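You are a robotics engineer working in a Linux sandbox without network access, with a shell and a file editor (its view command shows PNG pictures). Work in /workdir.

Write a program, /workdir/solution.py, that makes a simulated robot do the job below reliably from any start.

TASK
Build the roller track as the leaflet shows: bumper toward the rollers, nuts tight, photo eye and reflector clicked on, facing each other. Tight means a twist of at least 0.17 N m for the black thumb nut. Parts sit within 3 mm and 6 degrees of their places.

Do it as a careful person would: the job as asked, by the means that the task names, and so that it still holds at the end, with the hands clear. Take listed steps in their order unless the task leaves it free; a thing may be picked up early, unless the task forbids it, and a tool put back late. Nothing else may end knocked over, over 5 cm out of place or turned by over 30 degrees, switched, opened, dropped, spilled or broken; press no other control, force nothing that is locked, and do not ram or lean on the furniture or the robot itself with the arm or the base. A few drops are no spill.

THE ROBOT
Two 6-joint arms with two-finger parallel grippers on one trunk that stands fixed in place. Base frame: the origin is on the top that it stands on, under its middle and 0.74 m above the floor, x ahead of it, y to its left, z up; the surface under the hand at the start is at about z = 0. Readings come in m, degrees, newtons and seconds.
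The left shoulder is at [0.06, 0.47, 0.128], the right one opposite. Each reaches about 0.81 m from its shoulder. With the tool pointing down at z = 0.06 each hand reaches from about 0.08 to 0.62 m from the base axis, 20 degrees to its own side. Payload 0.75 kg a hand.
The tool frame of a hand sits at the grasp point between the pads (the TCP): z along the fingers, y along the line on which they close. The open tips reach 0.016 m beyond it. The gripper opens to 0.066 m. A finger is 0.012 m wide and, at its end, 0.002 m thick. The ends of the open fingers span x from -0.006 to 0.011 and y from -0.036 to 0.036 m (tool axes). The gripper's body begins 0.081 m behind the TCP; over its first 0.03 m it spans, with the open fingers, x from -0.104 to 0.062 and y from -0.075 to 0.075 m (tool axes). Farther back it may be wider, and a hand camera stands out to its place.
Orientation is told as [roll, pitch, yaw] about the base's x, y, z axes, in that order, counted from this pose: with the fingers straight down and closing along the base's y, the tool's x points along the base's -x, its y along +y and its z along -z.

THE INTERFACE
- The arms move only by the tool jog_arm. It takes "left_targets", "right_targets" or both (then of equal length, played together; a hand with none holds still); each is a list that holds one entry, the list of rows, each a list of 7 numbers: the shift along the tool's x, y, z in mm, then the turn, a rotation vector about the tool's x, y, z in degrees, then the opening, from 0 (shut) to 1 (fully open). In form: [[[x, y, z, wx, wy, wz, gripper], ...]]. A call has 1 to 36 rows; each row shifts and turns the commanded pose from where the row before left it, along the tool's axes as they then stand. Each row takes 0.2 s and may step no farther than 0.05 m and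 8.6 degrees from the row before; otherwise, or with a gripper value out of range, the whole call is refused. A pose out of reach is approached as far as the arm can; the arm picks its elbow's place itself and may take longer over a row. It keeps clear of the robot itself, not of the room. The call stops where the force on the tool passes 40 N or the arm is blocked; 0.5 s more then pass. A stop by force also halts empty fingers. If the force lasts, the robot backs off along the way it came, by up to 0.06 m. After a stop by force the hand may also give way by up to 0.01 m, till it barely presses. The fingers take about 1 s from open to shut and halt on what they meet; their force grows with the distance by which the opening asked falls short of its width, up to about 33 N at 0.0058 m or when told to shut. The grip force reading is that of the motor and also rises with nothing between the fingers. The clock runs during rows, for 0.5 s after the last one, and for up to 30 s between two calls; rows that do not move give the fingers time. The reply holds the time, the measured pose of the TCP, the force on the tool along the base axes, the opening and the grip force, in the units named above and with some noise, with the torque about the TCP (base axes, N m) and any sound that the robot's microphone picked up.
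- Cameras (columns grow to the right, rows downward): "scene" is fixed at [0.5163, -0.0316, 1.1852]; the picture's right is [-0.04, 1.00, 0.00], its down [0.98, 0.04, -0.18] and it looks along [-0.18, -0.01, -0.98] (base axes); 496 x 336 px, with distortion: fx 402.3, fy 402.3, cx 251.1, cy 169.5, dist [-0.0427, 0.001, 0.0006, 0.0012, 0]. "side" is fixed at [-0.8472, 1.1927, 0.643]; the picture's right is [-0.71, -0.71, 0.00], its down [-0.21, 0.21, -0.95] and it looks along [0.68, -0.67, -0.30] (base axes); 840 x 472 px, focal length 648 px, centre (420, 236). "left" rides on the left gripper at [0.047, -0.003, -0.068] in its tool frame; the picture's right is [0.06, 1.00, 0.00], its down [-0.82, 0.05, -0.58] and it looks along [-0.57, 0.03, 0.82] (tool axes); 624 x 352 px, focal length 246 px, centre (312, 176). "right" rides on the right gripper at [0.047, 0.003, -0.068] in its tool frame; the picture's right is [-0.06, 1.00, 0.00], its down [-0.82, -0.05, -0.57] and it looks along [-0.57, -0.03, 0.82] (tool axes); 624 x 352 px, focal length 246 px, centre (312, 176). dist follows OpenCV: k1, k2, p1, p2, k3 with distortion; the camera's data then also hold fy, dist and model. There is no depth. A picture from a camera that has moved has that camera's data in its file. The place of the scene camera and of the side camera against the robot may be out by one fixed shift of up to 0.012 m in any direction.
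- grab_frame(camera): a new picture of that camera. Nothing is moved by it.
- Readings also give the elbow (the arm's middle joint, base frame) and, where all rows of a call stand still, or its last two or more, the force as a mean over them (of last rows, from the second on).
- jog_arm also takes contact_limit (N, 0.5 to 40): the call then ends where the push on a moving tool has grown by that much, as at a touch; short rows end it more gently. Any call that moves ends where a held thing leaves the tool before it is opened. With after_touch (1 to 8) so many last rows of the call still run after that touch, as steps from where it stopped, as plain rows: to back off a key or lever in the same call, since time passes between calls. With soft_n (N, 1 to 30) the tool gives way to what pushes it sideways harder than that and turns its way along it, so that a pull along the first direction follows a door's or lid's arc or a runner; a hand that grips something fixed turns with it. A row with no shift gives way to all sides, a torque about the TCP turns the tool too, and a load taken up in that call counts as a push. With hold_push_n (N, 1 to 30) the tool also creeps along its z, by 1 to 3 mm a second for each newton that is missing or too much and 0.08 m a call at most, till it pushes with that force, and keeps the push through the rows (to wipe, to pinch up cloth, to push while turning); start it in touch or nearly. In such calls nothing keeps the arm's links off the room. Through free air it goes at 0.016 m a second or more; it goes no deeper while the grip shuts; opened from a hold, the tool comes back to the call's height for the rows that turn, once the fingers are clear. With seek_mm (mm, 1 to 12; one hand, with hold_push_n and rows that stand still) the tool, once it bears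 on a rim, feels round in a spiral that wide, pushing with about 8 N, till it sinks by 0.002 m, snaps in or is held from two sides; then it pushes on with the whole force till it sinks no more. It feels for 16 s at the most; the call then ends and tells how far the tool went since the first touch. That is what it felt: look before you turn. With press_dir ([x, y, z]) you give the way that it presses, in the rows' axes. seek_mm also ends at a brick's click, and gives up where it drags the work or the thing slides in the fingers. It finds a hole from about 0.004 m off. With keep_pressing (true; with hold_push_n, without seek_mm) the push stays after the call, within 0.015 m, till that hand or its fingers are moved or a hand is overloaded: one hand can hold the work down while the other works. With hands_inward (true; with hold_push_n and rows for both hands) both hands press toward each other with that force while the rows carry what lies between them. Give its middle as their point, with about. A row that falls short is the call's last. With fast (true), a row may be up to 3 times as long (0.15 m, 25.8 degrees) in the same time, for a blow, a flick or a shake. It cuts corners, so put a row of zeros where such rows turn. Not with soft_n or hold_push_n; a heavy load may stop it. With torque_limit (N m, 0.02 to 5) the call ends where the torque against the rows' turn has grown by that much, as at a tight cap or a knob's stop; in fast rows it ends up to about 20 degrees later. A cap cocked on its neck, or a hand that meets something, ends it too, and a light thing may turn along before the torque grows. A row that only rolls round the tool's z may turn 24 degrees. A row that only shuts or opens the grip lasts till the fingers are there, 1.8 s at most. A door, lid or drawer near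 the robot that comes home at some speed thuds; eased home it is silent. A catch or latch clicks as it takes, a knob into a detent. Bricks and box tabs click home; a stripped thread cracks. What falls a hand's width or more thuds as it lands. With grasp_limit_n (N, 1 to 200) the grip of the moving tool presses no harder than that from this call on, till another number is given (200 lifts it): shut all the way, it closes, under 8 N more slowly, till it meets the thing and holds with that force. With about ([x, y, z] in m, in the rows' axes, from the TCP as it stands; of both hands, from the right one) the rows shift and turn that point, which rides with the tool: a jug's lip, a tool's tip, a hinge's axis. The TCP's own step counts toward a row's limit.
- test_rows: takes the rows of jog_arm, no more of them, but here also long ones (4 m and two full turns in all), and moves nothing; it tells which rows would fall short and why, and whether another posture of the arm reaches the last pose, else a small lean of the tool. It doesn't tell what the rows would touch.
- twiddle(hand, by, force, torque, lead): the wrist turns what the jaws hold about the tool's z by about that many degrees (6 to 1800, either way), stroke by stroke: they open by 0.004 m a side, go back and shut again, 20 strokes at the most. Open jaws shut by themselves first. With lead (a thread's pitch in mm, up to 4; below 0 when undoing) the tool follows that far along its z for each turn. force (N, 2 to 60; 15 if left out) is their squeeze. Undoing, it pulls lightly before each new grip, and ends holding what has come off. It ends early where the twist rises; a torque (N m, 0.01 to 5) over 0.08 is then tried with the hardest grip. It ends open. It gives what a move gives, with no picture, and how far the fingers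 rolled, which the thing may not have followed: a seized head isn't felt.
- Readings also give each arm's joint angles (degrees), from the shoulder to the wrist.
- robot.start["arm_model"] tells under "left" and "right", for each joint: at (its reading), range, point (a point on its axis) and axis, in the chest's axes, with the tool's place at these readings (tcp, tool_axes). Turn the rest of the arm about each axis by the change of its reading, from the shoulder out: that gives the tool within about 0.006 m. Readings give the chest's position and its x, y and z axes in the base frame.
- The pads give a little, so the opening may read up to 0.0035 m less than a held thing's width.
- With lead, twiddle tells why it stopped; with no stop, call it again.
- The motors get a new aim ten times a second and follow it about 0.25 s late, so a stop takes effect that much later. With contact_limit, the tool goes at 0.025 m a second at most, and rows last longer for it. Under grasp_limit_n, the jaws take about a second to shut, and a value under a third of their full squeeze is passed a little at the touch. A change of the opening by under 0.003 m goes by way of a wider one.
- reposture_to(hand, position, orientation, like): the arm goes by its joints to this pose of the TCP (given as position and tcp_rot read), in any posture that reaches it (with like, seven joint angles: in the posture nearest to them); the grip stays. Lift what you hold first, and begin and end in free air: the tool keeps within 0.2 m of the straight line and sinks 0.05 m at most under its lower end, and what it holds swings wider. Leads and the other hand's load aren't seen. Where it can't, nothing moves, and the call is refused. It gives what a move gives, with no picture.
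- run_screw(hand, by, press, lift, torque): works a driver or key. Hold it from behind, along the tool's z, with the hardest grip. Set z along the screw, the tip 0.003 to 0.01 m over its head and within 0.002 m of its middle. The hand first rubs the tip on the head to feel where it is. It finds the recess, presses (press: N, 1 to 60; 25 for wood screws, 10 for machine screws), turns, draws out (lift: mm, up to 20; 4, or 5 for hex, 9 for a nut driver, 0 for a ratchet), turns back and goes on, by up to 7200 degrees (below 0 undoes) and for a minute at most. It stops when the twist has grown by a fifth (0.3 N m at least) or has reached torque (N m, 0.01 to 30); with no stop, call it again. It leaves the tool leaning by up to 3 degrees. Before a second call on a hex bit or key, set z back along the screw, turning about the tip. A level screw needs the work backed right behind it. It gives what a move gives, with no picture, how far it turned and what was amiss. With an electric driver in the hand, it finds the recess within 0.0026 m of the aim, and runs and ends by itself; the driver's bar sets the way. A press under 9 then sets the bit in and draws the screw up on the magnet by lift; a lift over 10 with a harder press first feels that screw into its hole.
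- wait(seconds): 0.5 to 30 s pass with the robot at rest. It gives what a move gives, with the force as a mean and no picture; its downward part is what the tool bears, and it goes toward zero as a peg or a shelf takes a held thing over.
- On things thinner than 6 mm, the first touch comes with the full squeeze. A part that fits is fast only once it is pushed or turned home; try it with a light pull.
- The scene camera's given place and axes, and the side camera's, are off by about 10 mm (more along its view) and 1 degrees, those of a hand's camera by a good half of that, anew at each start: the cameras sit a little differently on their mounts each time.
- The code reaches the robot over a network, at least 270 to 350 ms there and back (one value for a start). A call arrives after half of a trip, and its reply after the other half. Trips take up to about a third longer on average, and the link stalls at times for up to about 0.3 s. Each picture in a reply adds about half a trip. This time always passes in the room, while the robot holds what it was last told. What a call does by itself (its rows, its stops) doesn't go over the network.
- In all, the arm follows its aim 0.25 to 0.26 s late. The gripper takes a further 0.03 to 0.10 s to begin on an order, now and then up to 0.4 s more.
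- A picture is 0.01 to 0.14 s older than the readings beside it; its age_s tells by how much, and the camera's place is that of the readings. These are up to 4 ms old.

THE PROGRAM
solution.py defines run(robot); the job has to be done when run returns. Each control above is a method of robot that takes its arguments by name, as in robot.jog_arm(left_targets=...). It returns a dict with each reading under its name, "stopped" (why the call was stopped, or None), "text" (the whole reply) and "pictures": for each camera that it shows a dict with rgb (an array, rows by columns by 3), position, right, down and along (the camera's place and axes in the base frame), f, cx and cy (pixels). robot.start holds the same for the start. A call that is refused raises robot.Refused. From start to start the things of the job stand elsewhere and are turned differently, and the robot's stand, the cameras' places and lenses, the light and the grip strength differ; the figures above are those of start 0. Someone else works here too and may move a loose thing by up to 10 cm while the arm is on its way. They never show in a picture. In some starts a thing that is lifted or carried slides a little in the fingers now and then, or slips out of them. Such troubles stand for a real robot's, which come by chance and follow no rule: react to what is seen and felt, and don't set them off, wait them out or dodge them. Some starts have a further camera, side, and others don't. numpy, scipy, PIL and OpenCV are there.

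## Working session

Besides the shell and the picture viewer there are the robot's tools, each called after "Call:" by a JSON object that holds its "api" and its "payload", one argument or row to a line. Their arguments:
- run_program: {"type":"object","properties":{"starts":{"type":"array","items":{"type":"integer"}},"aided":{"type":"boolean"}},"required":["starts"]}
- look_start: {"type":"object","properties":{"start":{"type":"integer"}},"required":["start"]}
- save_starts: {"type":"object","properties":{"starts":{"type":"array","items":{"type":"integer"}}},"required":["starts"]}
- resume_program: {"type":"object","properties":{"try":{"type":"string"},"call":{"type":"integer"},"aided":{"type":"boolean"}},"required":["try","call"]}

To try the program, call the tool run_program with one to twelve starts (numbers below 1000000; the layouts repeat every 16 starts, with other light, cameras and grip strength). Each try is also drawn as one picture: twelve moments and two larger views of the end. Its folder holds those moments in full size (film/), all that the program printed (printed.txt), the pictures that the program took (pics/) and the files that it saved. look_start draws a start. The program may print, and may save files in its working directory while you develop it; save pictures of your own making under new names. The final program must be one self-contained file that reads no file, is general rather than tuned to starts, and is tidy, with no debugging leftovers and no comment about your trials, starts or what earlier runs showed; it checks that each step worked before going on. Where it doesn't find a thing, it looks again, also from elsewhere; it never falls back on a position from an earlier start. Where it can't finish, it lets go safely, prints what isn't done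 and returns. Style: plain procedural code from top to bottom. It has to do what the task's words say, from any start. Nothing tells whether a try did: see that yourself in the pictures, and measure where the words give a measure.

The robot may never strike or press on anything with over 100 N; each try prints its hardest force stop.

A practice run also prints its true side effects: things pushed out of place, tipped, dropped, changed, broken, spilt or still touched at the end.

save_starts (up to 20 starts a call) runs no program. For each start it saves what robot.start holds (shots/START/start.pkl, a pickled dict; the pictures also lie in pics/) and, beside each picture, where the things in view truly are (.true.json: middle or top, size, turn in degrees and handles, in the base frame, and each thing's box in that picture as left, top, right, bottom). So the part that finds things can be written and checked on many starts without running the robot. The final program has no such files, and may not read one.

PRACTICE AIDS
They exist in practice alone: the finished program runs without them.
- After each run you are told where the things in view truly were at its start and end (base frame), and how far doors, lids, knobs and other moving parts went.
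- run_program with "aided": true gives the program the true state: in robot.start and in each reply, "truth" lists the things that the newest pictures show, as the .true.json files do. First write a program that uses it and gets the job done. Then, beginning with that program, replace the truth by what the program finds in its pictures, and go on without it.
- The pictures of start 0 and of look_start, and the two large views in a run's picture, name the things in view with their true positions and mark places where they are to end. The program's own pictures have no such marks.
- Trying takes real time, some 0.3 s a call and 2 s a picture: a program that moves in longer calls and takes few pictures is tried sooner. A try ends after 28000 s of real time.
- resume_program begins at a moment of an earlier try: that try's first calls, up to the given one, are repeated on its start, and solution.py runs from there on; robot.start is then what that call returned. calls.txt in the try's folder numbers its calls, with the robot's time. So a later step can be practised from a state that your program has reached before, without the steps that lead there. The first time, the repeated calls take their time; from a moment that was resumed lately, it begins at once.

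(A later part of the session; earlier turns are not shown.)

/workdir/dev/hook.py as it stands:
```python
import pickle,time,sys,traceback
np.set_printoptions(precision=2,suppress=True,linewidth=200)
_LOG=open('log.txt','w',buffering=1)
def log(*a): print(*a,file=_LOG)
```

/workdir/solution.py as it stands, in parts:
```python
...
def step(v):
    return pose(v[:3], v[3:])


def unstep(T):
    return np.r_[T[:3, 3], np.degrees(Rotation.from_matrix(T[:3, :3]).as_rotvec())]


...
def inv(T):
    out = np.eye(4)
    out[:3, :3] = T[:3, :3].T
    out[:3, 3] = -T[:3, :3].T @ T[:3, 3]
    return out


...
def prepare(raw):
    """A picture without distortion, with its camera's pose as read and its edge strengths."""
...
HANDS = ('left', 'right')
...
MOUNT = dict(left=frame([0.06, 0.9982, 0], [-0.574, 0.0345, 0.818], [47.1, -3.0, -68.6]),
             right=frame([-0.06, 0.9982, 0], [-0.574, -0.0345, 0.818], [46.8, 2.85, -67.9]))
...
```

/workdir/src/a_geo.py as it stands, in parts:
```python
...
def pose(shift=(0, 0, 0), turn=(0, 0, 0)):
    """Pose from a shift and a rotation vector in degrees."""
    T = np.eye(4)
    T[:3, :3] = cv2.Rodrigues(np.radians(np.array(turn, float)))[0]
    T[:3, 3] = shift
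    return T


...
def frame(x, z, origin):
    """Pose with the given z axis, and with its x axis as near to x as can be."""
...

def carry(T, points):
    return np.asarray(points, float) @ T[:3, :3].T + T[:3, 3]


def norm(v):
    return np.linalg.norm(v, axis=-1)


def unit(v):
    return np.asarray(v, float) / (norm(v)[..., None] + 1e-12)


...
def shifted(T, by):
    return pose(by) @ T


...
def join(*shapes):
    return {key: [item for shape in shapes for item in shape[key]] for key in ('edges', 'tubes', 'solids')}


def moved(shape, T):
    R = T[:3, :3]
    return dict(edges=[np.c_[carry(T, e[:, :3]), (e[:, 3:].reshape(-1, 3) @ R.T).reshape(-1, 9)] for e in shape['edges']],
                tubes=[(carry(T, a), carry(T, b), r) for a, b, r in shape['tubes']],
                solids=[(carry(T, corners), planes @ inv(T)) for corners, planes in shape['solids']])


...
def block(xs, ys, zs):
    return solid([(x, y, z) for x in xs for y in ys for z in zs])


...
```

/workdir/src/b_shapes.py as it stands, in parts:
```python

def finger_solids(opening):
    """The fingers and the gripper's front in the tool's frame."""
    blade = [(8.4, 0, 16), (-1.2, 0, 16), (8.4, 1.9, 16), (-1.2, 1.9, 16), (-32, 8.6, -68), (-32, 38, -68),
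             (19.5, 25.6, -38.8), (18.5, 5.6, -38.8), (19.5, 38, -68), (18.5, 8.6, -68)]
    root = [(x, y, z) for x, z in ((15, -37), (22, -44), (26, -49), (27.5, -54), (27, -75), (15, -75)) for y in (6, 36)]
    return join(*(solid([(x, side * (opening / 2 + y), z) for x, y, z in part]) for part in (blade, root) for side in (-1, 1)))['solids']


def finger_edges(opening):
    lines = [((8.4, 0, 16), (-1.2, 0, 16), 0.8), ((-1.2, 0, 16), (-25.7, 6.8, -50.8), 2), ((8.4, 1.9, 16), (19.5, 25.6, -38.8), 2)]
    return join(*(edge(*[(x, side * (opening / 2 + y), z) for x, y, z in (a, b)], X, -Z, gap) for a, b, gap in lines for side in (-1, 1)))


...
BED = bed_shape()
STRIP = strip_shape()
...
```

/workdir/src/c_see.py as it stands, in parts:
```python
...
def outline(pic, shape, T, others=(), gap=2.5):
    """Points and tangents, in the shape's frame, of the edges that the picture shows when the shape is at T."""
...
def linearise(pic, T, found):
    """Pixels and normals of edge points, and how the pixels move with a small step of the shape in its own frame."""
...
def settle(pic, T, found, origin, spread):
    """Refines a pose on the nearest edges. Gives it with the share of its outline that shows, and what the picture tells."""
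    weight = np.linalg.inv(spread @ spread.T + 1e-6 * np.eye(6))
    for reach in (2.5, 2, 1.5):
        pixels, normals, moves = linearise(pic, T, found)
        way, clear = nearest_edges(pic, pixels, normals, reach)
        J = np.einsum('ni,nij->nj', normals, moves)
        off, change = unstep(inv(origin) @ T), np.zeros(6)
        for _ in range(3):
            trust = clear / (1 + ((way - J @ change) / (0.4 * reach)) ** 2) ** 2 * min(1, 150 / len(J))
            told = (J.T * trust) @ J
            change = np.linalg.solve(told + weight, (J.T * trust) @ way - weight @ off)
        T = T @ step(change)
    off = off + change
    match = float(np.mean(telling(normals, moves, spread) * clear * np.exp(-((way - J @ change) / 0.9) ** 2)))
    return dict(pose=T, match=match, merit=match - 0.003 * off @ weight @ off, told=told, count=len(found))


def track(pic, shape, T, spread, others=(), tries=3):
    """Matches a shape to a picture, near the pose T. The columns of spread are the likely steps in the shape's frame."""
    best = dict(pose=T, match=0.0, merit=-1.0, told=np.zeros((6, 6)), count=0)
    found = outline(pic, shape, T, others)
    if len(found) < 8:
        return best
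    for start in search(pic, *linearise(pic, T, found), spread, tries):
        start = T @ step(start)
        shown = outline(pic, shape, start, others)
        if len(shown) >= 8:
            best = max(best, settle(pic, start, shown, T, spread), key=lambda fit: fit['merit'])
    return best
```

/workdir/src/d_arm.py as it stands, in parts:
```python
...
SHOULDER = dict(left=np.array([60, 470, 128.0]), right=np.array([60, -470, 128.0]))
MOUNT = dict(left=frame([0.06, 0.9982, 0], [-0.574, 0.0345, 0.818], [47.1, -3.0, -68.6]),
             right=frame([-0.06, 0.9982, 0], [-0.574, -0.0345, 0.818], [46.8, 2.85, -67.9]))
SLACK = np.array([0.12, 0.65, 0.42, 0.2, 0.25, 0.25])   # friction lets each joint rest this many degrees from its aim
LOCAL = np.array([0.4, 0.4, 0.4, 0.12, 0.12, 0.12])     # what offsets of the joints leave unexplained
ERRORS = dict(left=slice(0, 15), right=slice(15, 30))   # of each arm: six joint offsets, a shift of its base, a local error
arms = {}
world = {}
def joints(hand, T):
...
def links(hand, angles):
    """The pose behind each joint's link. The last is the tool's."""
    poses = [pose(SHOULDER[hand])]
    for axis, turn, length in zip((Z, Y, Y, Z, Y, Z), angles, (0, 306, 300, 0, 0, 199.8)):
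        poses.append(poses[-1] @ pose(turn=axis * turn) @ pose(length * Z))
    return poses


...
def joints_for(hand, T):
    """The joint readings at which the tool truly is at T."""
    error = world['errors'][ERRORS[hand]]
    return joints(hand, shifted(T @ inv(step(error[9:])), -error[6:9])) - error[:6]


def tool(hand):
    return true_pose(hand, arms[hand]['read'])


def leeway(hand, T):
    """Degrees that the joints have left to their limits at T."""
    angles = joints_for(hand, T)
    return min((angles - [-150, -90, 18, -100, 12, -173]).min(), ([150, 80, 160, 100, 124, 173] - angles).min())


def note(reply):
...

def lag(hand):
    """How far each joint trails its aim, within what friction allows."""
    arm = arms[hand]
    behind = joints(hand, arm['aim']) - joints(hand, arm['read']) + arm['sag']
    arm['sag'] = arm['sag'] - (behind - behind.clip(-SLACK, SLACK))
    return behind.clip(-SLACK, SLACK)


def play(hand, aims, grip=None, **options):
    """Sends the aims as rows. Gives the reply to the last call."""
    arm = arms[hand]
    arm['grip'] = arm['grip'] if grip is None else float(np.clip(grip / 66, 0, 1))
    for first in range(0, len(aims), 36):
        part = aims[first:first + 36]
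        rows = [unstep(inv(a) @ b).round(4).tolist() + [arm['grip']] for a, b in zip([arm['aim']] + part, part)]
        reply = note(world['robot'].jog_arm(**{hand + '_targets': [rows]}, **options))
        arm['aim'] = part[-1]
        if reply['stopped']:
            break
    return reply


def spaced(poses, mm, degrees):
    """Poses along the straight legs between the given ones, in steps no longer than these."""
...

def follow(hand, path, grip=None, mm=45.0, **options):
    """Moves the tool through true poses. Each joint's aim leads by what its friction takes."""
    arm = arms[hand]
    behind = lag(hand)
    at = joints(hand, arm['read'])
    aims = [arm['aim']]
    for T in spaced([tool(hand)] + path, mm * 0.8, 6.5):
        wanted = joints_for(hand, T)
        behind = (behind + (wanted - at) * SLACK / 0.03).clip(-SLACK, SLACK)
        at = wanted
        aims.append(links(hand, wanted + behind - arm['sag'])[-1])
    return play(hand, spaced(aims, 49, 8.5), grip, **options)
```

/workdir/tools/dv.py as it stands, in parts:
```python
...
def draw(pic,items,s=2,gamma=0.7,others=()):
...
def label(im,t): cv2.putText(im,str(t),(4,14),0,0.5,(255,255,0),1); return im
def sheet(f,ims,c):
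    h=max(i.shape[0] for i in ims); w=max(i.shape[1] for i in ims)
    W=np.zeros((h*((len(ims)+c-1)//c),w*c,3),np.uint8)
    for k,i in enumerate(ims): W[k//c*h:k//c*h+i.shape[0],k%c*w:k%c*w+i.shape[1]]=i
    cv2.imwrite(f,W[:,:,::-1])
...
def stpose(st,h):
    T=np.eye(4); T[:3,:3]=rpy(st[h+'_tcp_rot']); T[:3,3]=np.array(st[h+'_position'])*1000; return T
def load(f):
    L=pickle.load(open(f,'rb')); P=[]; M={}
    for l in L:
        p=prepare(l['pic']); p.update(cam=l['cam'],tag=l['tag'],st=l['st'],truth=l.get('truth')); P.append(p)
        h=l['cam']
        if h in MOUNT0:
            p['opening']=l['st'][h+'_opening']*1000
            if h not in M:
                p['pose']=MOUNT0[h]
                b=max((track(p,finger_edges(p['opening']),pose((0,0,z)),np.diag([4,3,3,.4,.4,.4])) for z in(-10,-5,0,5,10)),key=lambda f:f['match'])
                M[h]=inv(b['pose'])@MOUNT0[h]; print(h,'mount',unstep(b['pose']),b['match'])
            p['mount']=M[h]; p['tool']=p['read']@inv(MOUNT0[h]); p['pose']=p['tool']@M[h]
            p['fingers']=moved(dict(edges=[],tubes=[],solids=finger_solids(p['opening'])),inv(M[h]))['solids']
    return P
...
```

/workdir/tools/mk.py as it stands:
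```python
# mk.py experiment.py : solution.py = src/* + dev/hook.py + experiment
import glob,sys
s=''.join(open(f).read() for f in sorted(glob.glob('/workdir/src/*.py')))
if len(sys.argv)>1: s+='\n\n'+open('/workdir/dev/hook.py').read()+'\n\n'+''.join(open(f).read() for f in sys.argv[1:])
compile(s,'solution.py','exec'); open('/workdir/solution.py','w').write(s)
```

View /workdir/v/a.png

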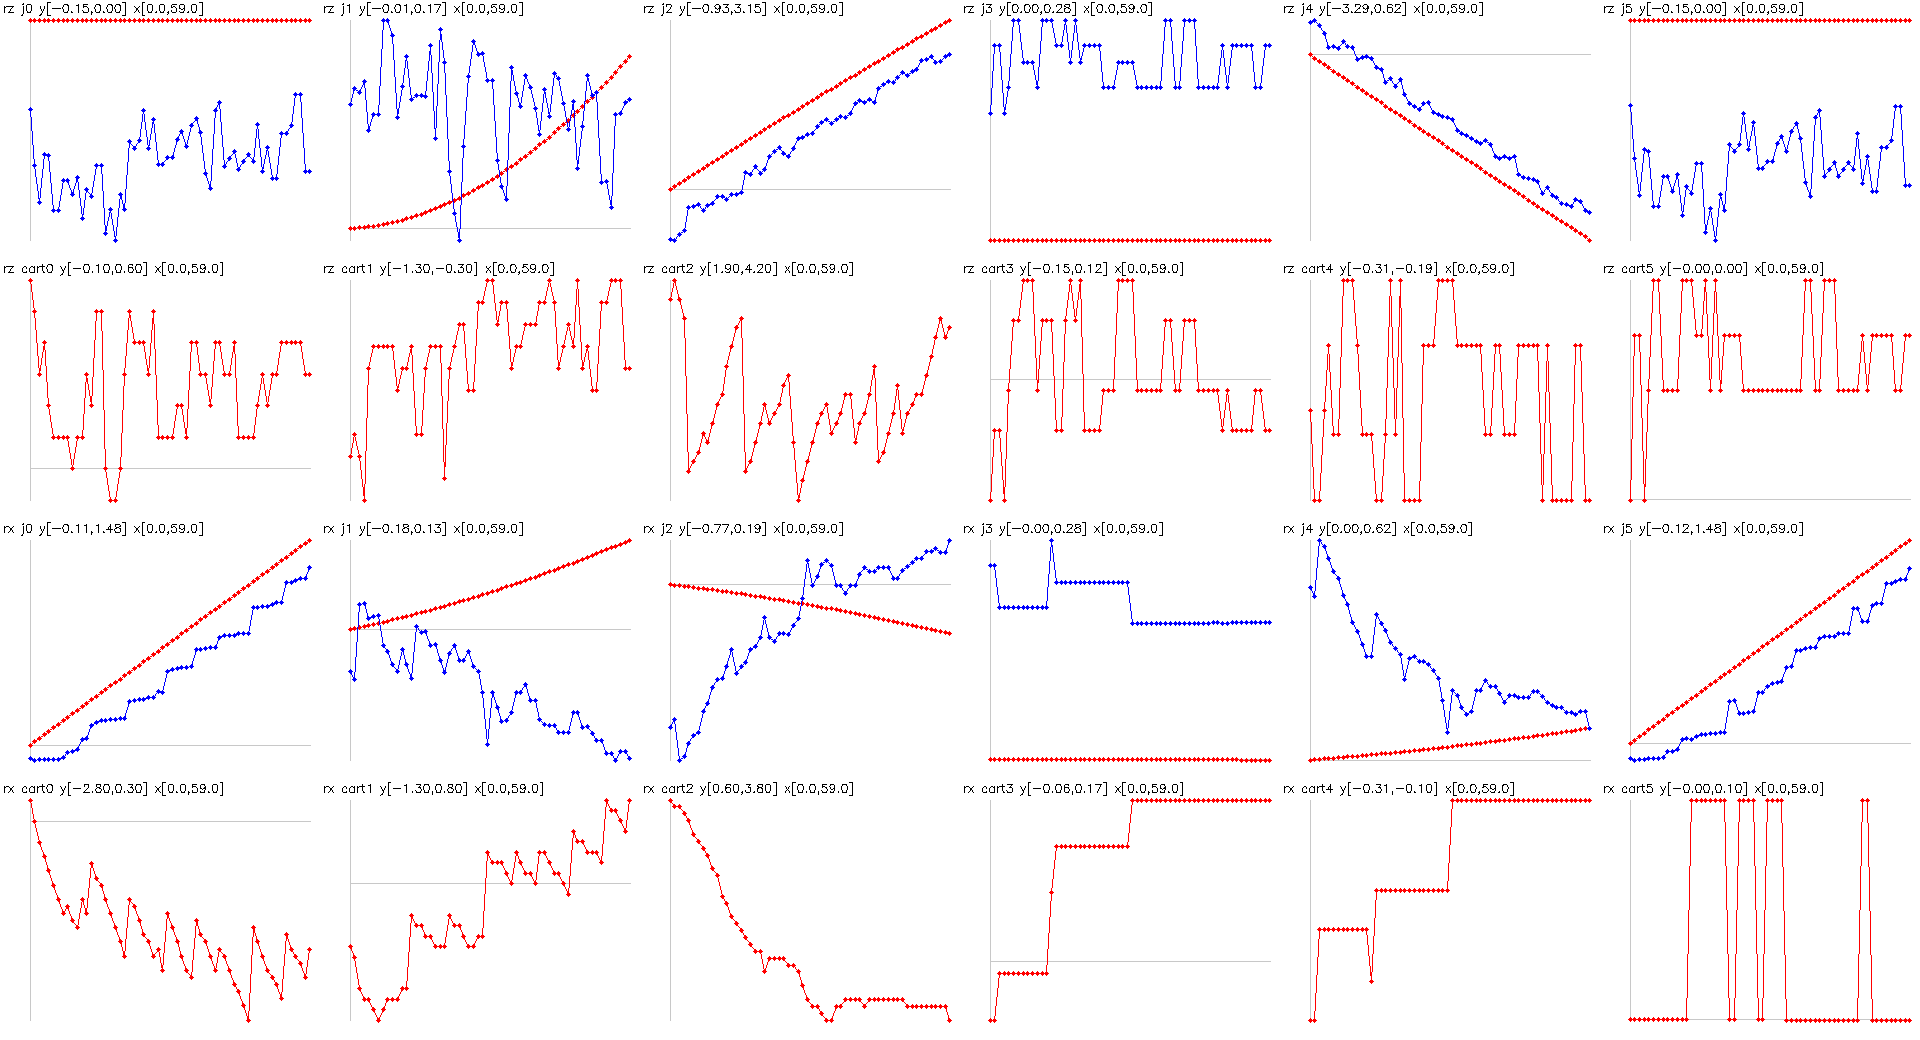

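```bash
cd /workdir
cat > /tmp/t.py <<'EOF'
exec(open('/workdir/tools/dv.py').read())
for h in HANDS:
    o=[]
    for s in range(16):
        st=pickle.load(open(f'shots/{s}/start.pkl','rb')); p=prepare(st['pictures'][h]); o.append(unstep(inv(MOUNT[h])@inv(stpose(st,h))@p['read']))
    print(h,np.mean(o,0),np.std(o,0)); M=MOUNT[h]@step(np.mean(o,0)); print(M.round(4).tolist())
print(st['arm_model']['left'])
EOF
python /tmp/t.py
```

```text
left [ 0.14  0.35 -0.57  0.04 -0.01  0.01] [0.34 0.25 0.2  0.05 0.04 0.05]
[[0.0597, -0.817, -0.5735, 47.1462], [0.9982, 0.0489, 0.0342, -2.862], [0.0001, -0.5745, 0.8185, -69.2683], [0.0, 0.0, 0.0, 1.0]]
right [-0.08 -0.06  0.02  0.04  0.01 -0.02] [0.33 0.29 0.53 0.05 0.05 0.05]
[[-0.0597, -0.817, -0.5735, 46.8381], [0.9982, -0.0488, -0.0343, 2.7747], [0.0001, -0.5746, 0.8185, -67.8505], [0.0, 0.0, 0.0, 1.0]]
{'at': [53.85, 26.23, 0.0, 55.2, 0.1, 99.57, 53.46], 'range': [[-175.0, 175.0], [-104.0, 70.0], [0.0, 0.0], [2.0, 178.0], [-175.0, 175.0], [-105.0, 126.0], [-175.0, 175.0]], 'point': [[0.06, 0.47, -0.048], [0.06, 0.47, 0.0], [0.06, 0.47, 0.0], [0.1697, 0.3198, 0.2428], [0.2864, 0.1601, 0.2726], [0.3447, 0.0803, 0.2875], [0.3435, 0.0816, 0.1828]], 'axis': [[0.0, 0.0, -1.0], [0.8074, 0.5899, 0.0], [0.0, 0.0, 0.0], [0.8074, 0.5899, 0.0], [-0.5834, 0.7984, -0.149], [0.8076, 0.5897, -0.0017], [0.0117, -0.0132, 0.9998]], 'slides': [False, False, False, False, False, False, False], 'tcp': [0.3425, 0.0829, 0.0878], 'tool_axes': [[-0.9999, 0.0062, 0.011], [0.0063, 0.9999, 0.0131], [-0.0109, 0.0132, -0.9999]]}
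```

```bash
cd /workdir && python - <<'EOF'
import re
s=open('src/d_arm.py').read()
s=s.replace("""MOUNT = dict(left=frame([0.06, 0.9982, 0], [-0.574, 0.0345, 0.818], [47.1, -3.0, -68.6]),
             right=frame([-0.06, 0.9982, 0], [-0.574, -0.0345, 0.818], [46.8, 2.85, -67.9]))""","""MOUNT = dict(left=frame([0.0597, 0.9982, 0], [-0.5735, 0.0342, 0.8185], [47.1, -2.86, -69.3]),
             right=frame([-0.0597, 0.9982, 0], [-0.5735, -0.0342, 0.8185], [46.8, 2.8, -67.9]))""")
i=s.index('def lag(hand):'); j=s.index('def play(')
s=s[:i]+s[j:]
i=s.index('def follow(')
s=s[:i]+'''def follow(hand, path, grip=None, mm=45.0, **options):
    """Moves the tool through true poses. Each joint's aim leads by what its friction takes, and makes up for its sag."""
    arm = arms[hand]
    at = joints(hand, arm['read'])
    lead = (joints(hand, arm['aim']) - at + arm['sag']).clip(-SLACK, SLACK)
    first, aims = at, [arm['aim']]
    for T in spaced([tool(hand)] + path, mm * 0.8, 6.5):
        wanted = joints_for(hand, T)
        lead = (lead + (wanted - at) * SLACK / FINE).clip(-SLACK, SLACK)
        at = wanted
        aims.append(links(hand, wanted + lead - arm['sag'])[-1])
    reply = play(hand, spaced(aims, 49, 8.5), grip, **options)
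    if reply['stopped']:
        arm['aim'] = links(hand, joints(hand, arm['read']) - arm['sag'])[-1]
    elif not options:
        arm['sag'] = arm['sag'] + np.where(np.abs(at - first) > 2, 0.5, 0.35) * (joints(hand, arm['read']) - at).clip(-1.5, 1.5)
    return reply


def hold_at(hand, T, mm=0.6, high=2.0, tries=6, point=(0, 0, 0)):
    """Brings the tool to T, until a point of the tool is that near to its place, sideways and in height."""
    for _ in range(tries):
        off = (carry(tool(hand), np.reshape(point, (-1, 3))) - carry(T, np.reshape(point, (-1, 3))))
        if norm(off[:, :2]).max() < mm and np.abs(off[:, 2]).max() < high:
            return True
        follow(hand, [T])
    return False


def within_reach(hand, T):
    """The pose, drawn toward the shoulder as far as is needed."""
    wrist = T[:3, 3] - 199.8 * T[:3, 2] - SHOULDER[hand]
    out = norm(wrist[:2])
    return shifted(T, np.r_[wrist[:2] / out * min(0, np.sqrt(max(590 ** 2 - wrist[2] ** 2, 0)) - out), 0])


def travel(hand, goal, grip=None, height=130):
    """Goes up, across and down to a pose."""
    a, b = (within_reach(hand, shifted(T, max(0, height - T[2, 3]) * Z)) for T in (tool(hand), goal))
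    first, last = joints_for(hand, a), joints_for(hand, b)
    nearest = min(250, *(norm((T[:3, 3] - SHOULDER[hand])[:2]) for T in (a, b)))
    path = []
    for share in np.linspace(0, 1, int(max(norm(b[:3, 3] - a[:3, 3]) / 35, np.abs(last - first).max() / 6.4)) + 2):
        T = links(hand, first + share * (last - first))[-1]
        T[:3, 3] = a[:3, 3] + share * (b[:3, 3] - a[:3, 3])
        out = (T[:3, 3] - SHOULDER[hand]) * [1, 1, 0]
        path.append(within_reach(hand, shifted(T, unit(out) * max(0, nearest - norm(out)))))
    return follow(hand, [a] + path[1:-1] + [b, goal], grip)


def look(hand):
    """A picture from a hand's camera, with the best guess of where it was taken."""
    arm, local = arms[hand], slice(ERRORS[hand].stop - 6, ERRORS[hand].stop)
    pic = prepare(world['robot'].grab_frame(camera=hand)['pictures'][hand])
    arm['read'] = pic['read'] @ inv(MOUNT[hand])
    way = unstep(inv(arm['looked']) @ arm['read'])
    kept = np.ones(33)
    kept[local] = np.exp(-norm(way[:3]) / 150 - norm(way[3:]) / 40)
    world['errors'] = world['errors'] * kept
    world['doubt'] = world['doubt'] * np.outer(kept, kept)
    world['doubt'][local, local] += np.diag((1 - kept[local] ** 2) * LOCAL ** 2)
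    arm['looked'] = arm['read']
    pic.update(hand=hand, pose=tool(hand) @ arm['mount'], fingers=moved(fingers(arm['opening']), inv(arm['mount']))['solids'])
    return pic


def find_mount(hand, pic):
    """Where the camera truly sits, from the fingers in its picture."""
    pic = dict(pic, pose=MOUNT[hand], fingers=())
    fits = [track(pic, finger_edges(arms[hand]['opening']), pose(z * Z), np.diag([4, 3, 3, 0.4, 0.4, 0.4])) for z in (-10, -5, 0, 5, 10)]
    best = max(fits, key=lambda fit: fit['match'])
    arms[hand]['mount'] = inv(best['pose']) @ MOUNT[hand]
    return best['match']


def sight_bed(pic, others=()):
    """Matches the bed to a hand's picture, and learns from it where the bed is and how the arm's readings err."""
    hand, bed = pic['hand'], world['bed']
    angles = joints(hand, arms[hand]['read']) + world['errors'][ERRORS[hand]][:6]
    turns = [adjoint(T) @ np.r_[0, 0, 0, axis] for T, axis in zip(links(hand, angles), (Z, Y, Y, Z, Y, Z))]
    H = np.zeros((6, 33))
    H[:, ERRORS[hand]] = -adjoint(inv(bed)) @ np.c_[np.transpose(turns), np.eye(6)[:, :3], adjoint(tool(hand))]
    H[[0, 1, 5], [30, 31, 32]] = 1
    spread = np.linalg.cholesky(H @ world['doubt'] @ H.T)
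    fit = hunt(pic, BED, bed, 1.5 * spread, others)
    if fit['match'] > 0.36:
        world['doubt'] = np.linalg.inv(np.linalg.inv(world['doubt']) + H.T @ fit['told'] @ H)
        change = world['doubt'] @ H.T @ fit['told'] @ fit['seen']
        world['errors'] = world['errors'] + np.r_[change[:30], 0, 0, 0]
        world['bed'] = bed @ pose((change[30], change[31], 0), change[32] * Z)
        pic['pose'] = tool(hand) @ arms[hand]['mount']
    return fit['match']


def begin(robot):
    arm_doubt = np.r_[1, 0.6, 0.6, 3, 2.2, 2.2, 6, 4, 1.5, LOCAL]
    world.update(robot=robot, errors=np.zeros(33), doubt=np.diag(np.r_[arm_doubt, arm_doubt, 10, 10, 1.5] ** 2))
    for hand in HANDS:
        arms[hand] = dict(grip=1.0, sag=np.array([0, 0.4, 0.1, 0.1, 0, 0]), mount=MOUNT[hand])
    note(robot.start)
    for arm in arms.values():
        arm['aim'] = arm['looked'] = arm['read']
'''
s=s.replace("LOCAL = ","FINE = np.array([0.06, 0.2, 0.2, 0.15, 0.15, 0.15])\nLOCAL = ",1)
open('src/d_arm.py','w').write(s)
s=open('src/a_geo.py').read()
s=s.replace('''def carry(T''','''def adjoint(T):
    """Takes small steps from the frame of T to the frame that T is given in."""
    R = T[:3, :3]
    return np.block([[R, np.radians(np.cross(T[:3, 3], R.T).T)], [0 * R, R]])


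def carry(T''')
open('src/a_geo.py','w').write(s)
s=open('src/b_shapes.py').read()
s=s.replace('def finger_solids(','def fingers(').replace("for side in (-1, 1)))['solids']","for side in (-1, 1)))")
open('src/b_shapes.py','w').write(s)
s=open('tools/dv.py').read()
s=s.replace("moved(dict(edges=[],tubes=[],solids=finger_solids(p['opening'])),inv(M[h]))","moved(fingers(p['opening']),inv(M[h]))")
open('tools/dv.py','w').write(s)
s=open('src/c_see.py').read()
s=s.replace('''    return dict(pose=T, match=match, merit=match - 0.003 * off @ weight @ off, told=told, count=len(found))
''','''    seen = off + np.linalg.solve(told + 1e-6 * np.eye(6), (J.T * trust) @ (way - J @ change))
    return dict(pose=T, match=match, merit=match - 0.003 * off @ weight @ off, told=told, seen=seen, count=len(found))
''')
s=s.replace('''def track(pic, shape, T, spread, others=(), tries=3):
    """Matches a shape to a picture, near the pose T. The columns of spread are the likely steps in the shape's frame."""
    best = dict(pose=T, match=0.0, merit=-1.0, told=np.zeros((6, 6)), count=0)
''','''def track(pic, shape, T, spread, others=(), tries=3, origin=None):
    """Matches a shape to a picture, near the pose T. The columns of spread are the likely steps in the shape's frame."""
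    best = dict(pose=T, match=0.0, merit=-1.0, told=np.zeros((6, 6)), seen=np.zeros(6), count=0)
''').replace("settle(pic, start, shown, T, spread)","settle(pic, start, shown, *(origin or (T, spread)))")
s+='''

def hunt(pic, shape, T, spread, others=()):
    """Like track, but starts from several poses where the spread covers many pixels."""
    found = outline(pic, shape, T, others)
    wide = np.sqrt(((linearise(pic, T, found)[2] @ spread) ** 2).sum((1, 2)).mean()) if len(found) else 0
    if wide < 12:
        return track(pic, shape, T, spread, others)
    starts = np.random.default_rng(1).normal(size=(min(int(wide / 3), 12), 6)) * 0.6
    starts[0] = 0
    fits = [track(pic, shape, T @ step(spread @ start), 0.6 * spread, others, 3, (T, spread)) for start in starts]
    best = max(fits, key=lambda fit: fit['merit'])
    return max(best, track(pic, shape, best['pose'], spread * 5 / wide, others, 3, (T, spread)), key=lambda fit: fit['merit'])
'''
open('src/c_see.py','w').write(s)
EOF
cat > dev/hook.py <<'EOF'
import pickle,time,sys,traceback,os
np.set_printoptions(precision=2,suppress=True,linewidth=200)
_LOG=open('log.txt','w',buffering=1)
_S=dict(n=0,pics=0,t=0,cur=None)
def log(*a): print(f"[{_S['n']} {_S['t']:.0f}s]",*a,file=_LOG)
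def down(x,y,z,yaw=0,pitch=0): return pose((x,y,z),(0,0,yaw))@pose(turn=(0,180+pitch,0))
def truth(name):
    return [t for t in world['truth'] if name in t['name']]
class _R:
    def __init__(s,r): s.r=r; s.start=r.start; s.Refused=r.Refused
    def __getattr__(s,k):
        f=getattr(s.r,k)
        def g(**a):
            r=f(**a); _S['n']+=1; _S['t']=r.get('time',_S['t'])
            if 'truth' in r: world['truth']=r['truth']['things'] if isinstance(r['truth'],dict) else r['truth']
            if k=='grab_frame':
                _flush(); _S['pics']+=1; p=r['pictures'][a['camera']]; _S['raw']=p
            elif k!='test_rows':
                h=a.get('hand') or ('left' if 'left_targets' in a else 'right')
                extra=[l for l in r['text'].split('\n') if not l.startswith(('left_','right_','time','chest'))]
                if extra or _S.get('verbose'): log('  >',k,{x:v for x,v in a.items() if 'targets' not in x},'F',r[h+'_ft_force'],'M',r[h+'_moment'],'open',r[h+'_opening'],r[h+'_gripper_force'],' / '.join(extra))
            return r
        return g
def _flush():
    c=_S['cur']
    if c: pickle.dump(c,open(f"p{c['no']:03d}.pkl",'wb'))
    _S['cur']=None
_look0=look
def look(hand):
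    pic=_look0(hand); _S['cur']=dict(no=_S['pics'],call=_S['n'],raw=_S['raw'],hand=hand,pose=pic['pose'],mount=arms[hand]['mount'],opening=arms[hand]['opening'],fits=[]); return pic
_hunt0=hunt
def hunt(pic,shape,T,spread,others=(),**k):
    t=time.process_time(); f=_hunt0(pic,shape,T,spread,others,**k)
    name=[n for n,v in globals().items() if v is shape][0]
    if _S['cur']: _S['cur']['fits'].append(dict(name=name,prior=inv(pic['pose'])@T,view=inv(pic['pose'])@f['pose'],spread=spread,match=f['match']))
    log(f"  p{_S['pics']} {name} m{f['match']:.2f} n{f['count']}",unstep(inv(T)@f['pose']),'sd',np.sqrt(np.diag(np.linalg.inv(f['told']+1e-4*np.eye(6)))).round(1),f"{time.process_time()-t:.1f}s"); return f
def checkpoint(name):
    pickle.dump((arms,{k:v for k,v in world.items() if k!='robot'},_S['n']),open(f'ck_{name}.pkl','wb')); log('CHECKPOINT',name)
def restore(robot,f):
    a,w,n=pickle.load(open('/workdir/runs/'+f,'rb')); arms.update(a); world.update(w,robot=robot); _S['n']=n
def dev(f):
    def run(robot):
        t=robot.start.get('truth')
        if t: world['truth']=t['things'] if isinstance(t,dict) else t
        try: f(_R(robot))
        except Exception: log(traceback.format_exc()); print(traceback.format_exc()[-300:])
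        _flush()
    return run
def view(hand,target,d,yaw,lean):
    T=down(0,0,0,yaw,35-lean); T[:3,3]=np.array(target)-T[:3,:3]@(MOUNT[hand][:3,3]+MOUNT[hand][:3,2]*d); return T
def tpose(t,dz=0): return pose(np.array(t['centre'])*1000+[0,0,dz],(0,0,t['yaw']))
def wspread(T,mm,deg):
    R=T[:3,:3].T; S=np.zeros((6,6)); S[:3,:3]=R*mm; S[3:,3:]=R*deg; return S
EOF
cat > tools/show.py <<'EOF'
# show.py rundir scale cols nos... -> v/a.png  (red: fit, green: prior with -p; -n no overlay)
exec(open('/workdir/tools/dv.py').read())
A=[a for a in sys.argv[1:] if not a.startswith('-')]; d=glob.glob('/workdir/runs/'+A[0]+'*')[0]; s=float(A[1]); c=int(A[2]); ims=[]
for no in A[3:]:
    no,*crop=no.split(':')
    r=pickle.load(open(f'{d}/p{int(no):03d}.pkl','rb')); p=prepare(r['raw']); p['pose']=np.eye(4)
    if 'mount' in r: p['fingers']=moved(fingers(r['opening']),inv(r['mount']))['solids']
    it=[(globals()[f['name']],f['view'],(255,0,0) if f['match']>.36 else (255,0,255)) for f in r['fits']]
    if '-p' in sys.argv: it=[(globals()[f['name']],f['prior'],(0,255,0)) for f in r['fits']]+it
    if '-n' in sys.argv: it=[]
    z=float(crop[2]) if crop else s; im=draw(p,it,z)
    if crop:
        w,h=int(624*s),int(352*s); u=int(np.clip(float(crop[0])*z-w/2,0,im.shape[1]-w)); v=int(np.clip(float(crop[1])*z-h/2,0,im.shape[0]-h)); im=im[v:v+h,u:u+w].copy()
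    ims.append(label(im,f"{no} c{r['call']} "+' '.join(f"{f['name'][:3]}{f['match']:.2f}" for f in r['fits'][:6])))
sheet('/workdir/v/a.png',ims,c)
EOF
cat > dev/e6.py <<'EOF'
@dev
def run(robot):
    begin(robot)
    world['bed']=tpose(truth('bed')[0],-33)@pose((-13.5,0,0)); S=tpose(truth('strip')[0],-10); B=world['bed']
    for h,s in (('right',-1),('left',1)):
        travel(h,down(250,s*400,250))
    for h,s in (('right',-1),('left',1)):
        for k,(x,yaw,lean) in enumerate(((-40,-s*40,10),(60,-s*110,20),(-40,s*20,20))):
            T=view(h,carry(B,(x,s*40,20)),230,yaw,lean); log('leeway',leeway(h,T)); travel(h,within_reach(h,T)); pic=look(h)
            if k==0: log('mount',find_mount(h,pic),unstep(inv(MOUNT[h])@arms[h]['mount'])); pic=look(h)
            sight_bed(pic)
        log(world['errors'][ERRORS[h]],unstep(world['bed']))
        travel(h,down(250,s*400,250))
    h='left'
    G=pose((0,0,3),(0,0,180))@pose(turn=(0,180,0))@pose((-3.6,0,-16))
    travel(h,S@G@pose((0,0,-45))); pic=look(h); S=hunt(pic,STRIP,S,wspread(S,3,1))['pose']; log('strip',unstep(S))
    follow(h,[S@G@pose((0,0,-25))],30); log(hold_at(h,S@G@pose((0,0,-25)),1.2,3))
    follow(h,[S@G]); log(unstep(inv(S@G)@tool(h))); log(hold_at(h,S@G,1.2,1.5),unstep(inv(S@G)@tool(h)))
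    _S['verbose']=1
    play(h,[arms[h]['aim']],0); held=inv(tool(h))@S
    follow(h,[shifted(tool(h),(0,0,60))]); pic=look(h); T=tool(h)@held
    held=inv(tool(h))@hunt(pic,STRIP,T,wspread(T,2,1.5))['pose']; log('held',unstep(held))
    goal=world['bed']@pose((0,65,74),(0,0,180))@inv(held); log(leeway(h,goal))
    travel(h,goal); arms[h]['held']=held
    for k in range(2):
        pic=look(h); T=tool(h)@held; sight_bed(pic,moved(STRIP,T)['solids']); T=tool(h)@held
        held=inv(tool(h))@hunt(pic,STRIP,T,wspread(T,1,1))['pose']; log('held',unstep(held))
        log('off',unstep(inv(world['bed']@pose((0,65,74),(0,0,180)))@tool(h)@held))
        goal=world['bed']@pose((0,65,74),(0,0,180))@inv(held); hold_at(h,goal,point=carry(held,[(-105,0,0),(105,0,0)]))
    arms[h]['held']=held
    T=view('right',carry(world['bed'],(-60,65,60)),230,60,55); log(leeway('right',T)); travel('right',T)
    pic=look('right'); T=tool(h)@held; sight_bed(pic,moved(STRIP,T)['solids']); hunt(pic,STRIP,T,wspread(T,1,.5))
    checkpoint('hover')
EOF
python tools/mk.py dev/e6.py
```

```text
(no output)
```

Call:
{"api": "run_program", "payload": {
  "starts": [0],
  "aided": true
}}

```text
start 0: the program ran to its end; ended at 72 s after 39 calls; force stops 0; side effects: track comb is still touched; picture: runs/008_start0/film.png
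truly, at the start (base frame, m): roller track bed middle [0.335, -0.007, 0.033], turned 9.0 degrees; white bearing strip middle [0.426, 0.314, 0.018], turned 178.0 degrees; teal guide rail middle [0.36, 0.393, 0.014], turned 0.0 degrees; white bearing strip middle [0.458, 0.251, 0.018], turned 0.0 degrees; teal guide rail middle [0.36, 0.348, 0.014], turned 0.0 degrees; steel roller middle [0.275, -0.299, 0.018], turned -110.0 degrees; steel roller middle [0.201, -0.189, 0.01], turned 85.0 degrees; steel roller middle [0.573, -0.467, 0.01], turned 151.0 degrees; steel roller middle [0.371, -0.294, 0.018], turned 0.0 degrees; steel roller middle [0.56, -0.332, 0.01], turned -57.0 degrees; steel roller middle [0.446, -0.519, 0.01], turned -173.0 degrees; orange brake roller middle [0.074, -0.285, 0.01], turned 172.0 degrees; orange brake roller middle [0.411, -0.171, 0.014], turned 178.0 degrees; yellow end stop middle [0.426, 0.208, 0.034], turned -90.0 degrees; black thumb nut middle [0.207, -0.469, 0.007], turned 162.0 degrees; black thumb nut middle [0.321, -0.222, 0.015], turned -150.0 degrees
truly, at the end (base frame, m): roller track bed middle [0.335, -0.007, 0.033], turned 9.0 degrees; white bearing strip middle [0.312, 0.054, 0.085], turned -171.0 degrees; teal guide rail middle [0.36, 0.393, 0.014], turned 0.0 degrees; white bearing strip middle [0.458, 0.251, 0.018], turned 0.0 degrees; teal guide rail middle [0.36, 0.348, 0.014], turned 0.0 degrees; steel roller middle [0.275, -0.299, 0.018], turned -110.0 degrees; steel roller middle [0.201, -0.189, 0.01], turned 85.0 degrees; steel roller middle [0.573, -0.467, 0.01], turned 151.0 degrees; steel roller middle [0.371, -0.294, 0.018], turned 0.0 degrees; steel roller middle [0.56, -0.332, 0.01], turned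 -57.0 degrees; steel roller middle [0.446, -0.519, 0.01], turned -173.0 degrees; orange brake roller middle [0.074, -0.285, 0.01], turned 172.0 degrees; orange brake roller middle [0.411, -0.171, 0.014], turned 178.0 degrees; yellow end stop middle [0.426, 0.208, 0.034], turned -90.0 degrees; black thumb nut middle [0.207, -0.469, 0.007], turned 162.0 degrees; black thumb nut middle [0.321, -0.222, 0.015], turned -150.0 degrees
```

```bash
cd /workdir && cat runs/008_start0/log.txt; ls runs/008_start0; tail -5 runs/008_start0/calls.txt | cut -c1-200
```

```text
[1 2s]   > jog_arm {} F [5.7, 3.4, 5.9] M [-0.11, 0.31, -0.03] open 0.0659 0.1 right joints allow a turn about the tool's z of: [150.0, -190.0]
[2 6s]   > jog_arm {} F [6.6, -2.3, 3.8] M [0.0, -0.29, 0.03] open 0.0659 0.0 left joints allow a turn about the tool's z of: [190.0, -150.0]
[2 6s] leeway 7.300797933850802
[3 9s]   > jog_arm {} F [-10.3, -16.4, -4.5] M [0.23, -0.23, -0.1] open 0.0659 0.2 right joints allow a turn about the tool's z of: [150.0, -190.0]
[4 9s] mount 0.9132451246777731 [ 1.15  2.09 -6.4  -0.3  -0.41 -0.08]
[5 9s]   p2 BED m0.63 n1003 [-3.37 -2.77 -0.7  -0.05  1.12  0.23] sd [0.2 0.1 0.4 0.3 0.2 0.1] 0.6s
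[5 9s] leeway 14.552359911563379
[6 15s]   > jog_arm {} F [6.8, 8.8, -0.7] M [0.03, 0.11, 0.0] open 0.0659 0.0 right joints allow a turn about the tool's z of: [230.0, -110.0]
[7 15s]   p3 BED m0.64 n900 [ 1.01  1.58 -0.1   0.4  -0.15  0.08] sd [0.3 0.4 0.8 0.4 0.3 0.1] 0.1s
[7 15s] leeway 35.73923077995042
[8 21s]   > jog_arm {} F [9.3, 15.5, 2.3] M [-0.21, 0.1, 0.08] open 0.0659 0.1 right joints allow a turn about the tool's z of: [90.0, -250.0]
[9 21s]   p4 BED m0.64 n880 [ 0.05  0.74 -0.12  0.12 -0.02 -0.05] sd [0.2 0.1 0.4 0.5 0.2 0.1] 0.1s
[9 21s] [ 0.04 -0.16  0.09 -1.04 -0.41 -0.27 -0.51  0.48  0.06 -0.09 -0.17 -0.12  0.04 -0.03 -0.  ] [324.05 -11.97   0.     0.     0.     9.38]
[10 25s]   > jog_arm {} F [5.6, 2.9, 3.8] M [0.21, -0.22, 0.0] open 0.0659 0.0 right joints allow a turn about the tool's z of: [150.0, -190.0]
[10 25s] leeway 2.227943393443425
[11 29s]   > jog_arm {} F [-9.7, 19.0, -5.8] M [-0.2, -0.2, 0.06] open 0.0659 0.1 left joints allow a turn about the tool's z of: [200.0, -150.0]
[12 29s] mount 0.8821972893694185 [ 2.31  0.07  9.28 -0.45  0.17 -0.25]
[13 29s]   p6 BED m0.66 n669 [ 4.94 -8.09 -0.44 -0.3  -3.79 -0.19] sd [0.3 0.2 0.4 0.3 0.3 0.1] 0.5s
[13 29s] leeway 19.84491108698566
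[14 35s]   > jog_arm {} F [-10.1, 15.5, -5.4] M [-0.18, -0.17, -0.05] open 0.0659 0.2 left joints allow a turn about the tool's z of: [110.0, -230.0]
[15 35s]   p7 BED m0.65 n1063 [ 0.69  1.47 -0.31 -0.2  -0.47 -0.31] sd [0.2 0.2 0.5 0.3 0.2 0.1] 0.1s
[15 35s] leeway 33.11085986957918
[16 41s]   > jog_arm {} F [-6.3, 14.4, -5.3] M [-0.21, -0.19, 0.03] open 0.0659 0.1 left joints allow a turn about the tool's z of: [260.0, -90.0]
[17 41s]   p8 BED m0.63 n1069 [-0.46 -0.01 -0.52 -0.05  0.07  0.05] sd [0.2 0.1 0.3 0.3 0.1 0.1] 0.1s
[17 41s] [ 1.23 -0.08 -0.17 -3.67  2.21 -0.02  3.87  0.91 -0.19 -0.08  0.04 -0.2  -0.   -0.05  0.  ] [320.16 -12.26   0.     0.     0.     9.54]
[18 45s]   > jog_arm {} F [-0.3, -1.3, -6.4] M [-0.02, -0.26, 0.05] open 0.0659 0.1 left joints allow a turn about the tool's z of: [190.0, -150.0]
[19 48s]   > jog_arm {} F [2.0, -0.5, 4.2] M [0.15, 0.17, 0.01] open 0.0659 0.1 left joints allow a turn about the tool's z of: [190.0, -150.0]
[20 48s]   p9 STRIP m0.80 n326 [ 2.76  1.98  1.23 -0.02  0.02  0.7 ] sd [0.2 0.3 0.5 1.  0.2 0.1] 0.1s
[20 48s] strip [423.18 312.11   9.23  -0.03  -0.03 178.7 ]
[21 50s]   > jog_arm {} F [1.6, -0.7, 4.2] M [0.06, 0.27, 0.02] open 0.03 0.0 left joints allow a turn about the tool's z of: [190.0, -150.0]
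[22 51s]   > jog_arm {} F [-1.6, 0.5, -4.6] M [0.05, -0.03, -0.02] open 0.03 0.1 left joints allow a turn about the tool's z of: [190.0, -150.0]
[23 52s]   > jog_arm {} F [-0.7, 0.5, -6.4] M [-0.12, -0.09, 0.02] open 0.03 0.1 left joints allow a turn about the tool's z of: [190.0, -150.0]
[23 52s] True
[24 53s]   > jog_arm {} F [1.5, -0.5, 4.8] M [0.0, 0.06, 0.06] open 0.03 0.1 left joints allow a turn about the tool's z of: [190.0, -150.0]
[24 53s] [ 0.35  0.    0.52  0.12 -0.19  0.35]
[24 53s] True [ 0.35  0.    0.52  0.12 -0.19  0.35]
[25 55s]   > jog_arm {} F [3.2, -1.3, 5.3] M [0.18, 0.45, 0.02] open 0.0133 33.0 left joints allow a turn about the tool's z of: [190.0, -150.0]
[26 56s]   > jog_arm {} F [-0.3, -1.5, -7.3] M [-0.14, -0.16, 0.01] open 0.0133 33.0 left joints allow a turn about the tool's z of: [190.0, -150.0]
[27 56s]   p10 STRIP m0.69 n283 [-0.25 -0.01 -0.33 -0.06  0.29 -0.13] sd [0.2 0.2 0.3 0.8 0.1 0.1] 0.1s
[27 56s] held [  2.54   0.04  17.71 179.83  -0.34   0.31]
[27 56s] 40.30543141375969
[28 60s]   > jog_arm {} F [1.7, -1.2, 3.0] M [0.23, 0.07, 0.01] open 0.0133 32.8 left joints allow a turn about the tool's z of: [240.0, -100.0]
[29 60s]   p11 BED m0.55 n256 [ 0.58  0.36 -0.16  0.11  0.01  0.03] sd [0.4 0.7 0.8 0.3 0.2 0.2] 0.1s
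[29 60s]   p11 STRIP m0.70 n283 [-0.03  0.01 -0.04  0.02 -0.   -0.  ] sd [0.2 0.2 0.3 0.7 0.1 0.1] 0.0s
[29 60s] held [  2.51   0.03  17.75 179.85  -0.34   0.3 ]
[29 60s] off [-0.26  2.39  0.51 -0.04  0.48  0.39]
[30 62s]   > jog_arm {} F [8.3, -14.2, -0.8] M [0.23, 0.06, 0.01] open 0.0133 32.7 left joints allow a turn about the tool's z of: [240.0, -100.0]
[31 63s]   > jog_arm {} F [8.4, -13.3, -2.0] M [0.22, 0.12, -0.03] open 0.0133 32.8 left joints allow a turn about the tool's z of: [240.0, -100.0]
[32 64s]   > jog_arm {} F [6.8, -13.4, -3.4] M [-0.17, -0.21, -0.05] open 0.0133 32.7 left joints allow a turn about the tool's z of: [240.0, -100.0]
[33 65s]   > jog_arm {} F [7.2, -12.9, -1.8] M [0.09, 0.06, 0.02] open 0.0133 32.7 left joints allow a turn about the tool's z of: [240.0, -100.0]
[34 66s]   > jog_arm {} F [5.5, -8.9, -1.6] M [0.09, 0.1, 0.03] open 0.0133 32.7 left joints allow a turn about the tool's z of: [240.0, -100.0]
[35 67s]   > jog_arm {} F [2.9, -5.8, -3.8] M [0.25, 0.06, 0.01] open 0.0133 32.9 left joints allow a turn about the tool's z of: [240.0, -100.0]
[36 67s]   p12 BED m0.54 n248 [ 0.09  0.04 -0.03  0.05  0.   -0.02] sd [0.4 0.6 0.7 0.3 0.2 0.2] 0.1s
[36 67s]   p12 STRIP m0.72 n284 [ 0.   -0.01  0.03 -0.03 -0.01 -0.01] sd [0.2 0.2 0.3 0.7 0.1 0.1] 0.0s
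[36 67s] held [  2.52   0.04  17.72 179.83  -0.32   0.28]
[36 67s] off [ 0.09 -0.16 -0.06 -0.03  0.14 -0.3 ]
[37 68s]   > jog_arm {} F [-2.0, 2.4, -6.0] M [-0.24, -0.12, -0.01] open 0.0133 32.9 left joints allow a turn about the tool's z of: [240.0, -100.0]
[37 68s] 41.301298842774905
[38 72s]   > jog_arm {} F [-1.8, -10.1, -1.9] M [-0.33, 0.17, -0.1] open 0.0659 0.2 right joints allow a turn about the tool's z of: [150.0, -190.0]
[39 72s]   p13 BED m0.60 n877 [ 1.33 -0.71 -0.67 -0.19 -0.01 -0.18] sd [0.3 0.2 0.4 0.2 0.2 0.1] 0.1s
[39 72s]   p13 STRIP m0.54 n453 [ 0.23 -0.2   0.21 -0.17  0.09 -0.01] sd [1.1 0.9 0.7 1.5 0.3 0.4] 0.0s
[39 72s] CHECKPOINT hover
calls.txt
ck_hover.pkl
film
film.png
log.txt
p001.pkl
p002.pkl
p003.pkl
p004.pkl
p005.pkl
p006.pkl
p007.pkl
p008.pkl
p009.pkl
p010.pkl
p011.pkl
p012.pkl
p013.pkl
pics
printed.txt
solution.py
35 66.7 s jog_arm
36 67.0 s grab_frame
37 68.2 s jog_arm
38 71.8 s jog_arm
39 72.1 s grab_frame
```

```bash
cd /workdir && sed -i "s/if not l.startswith(('left_','right_','time','chest'))/if not l.startswith(('left_','right_','time','chest')) and 'joints allow' not in l/" dev/hook.py && python tools/show.py 008 1.5 2 9 10 12 13
```

```text
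(no output)
```

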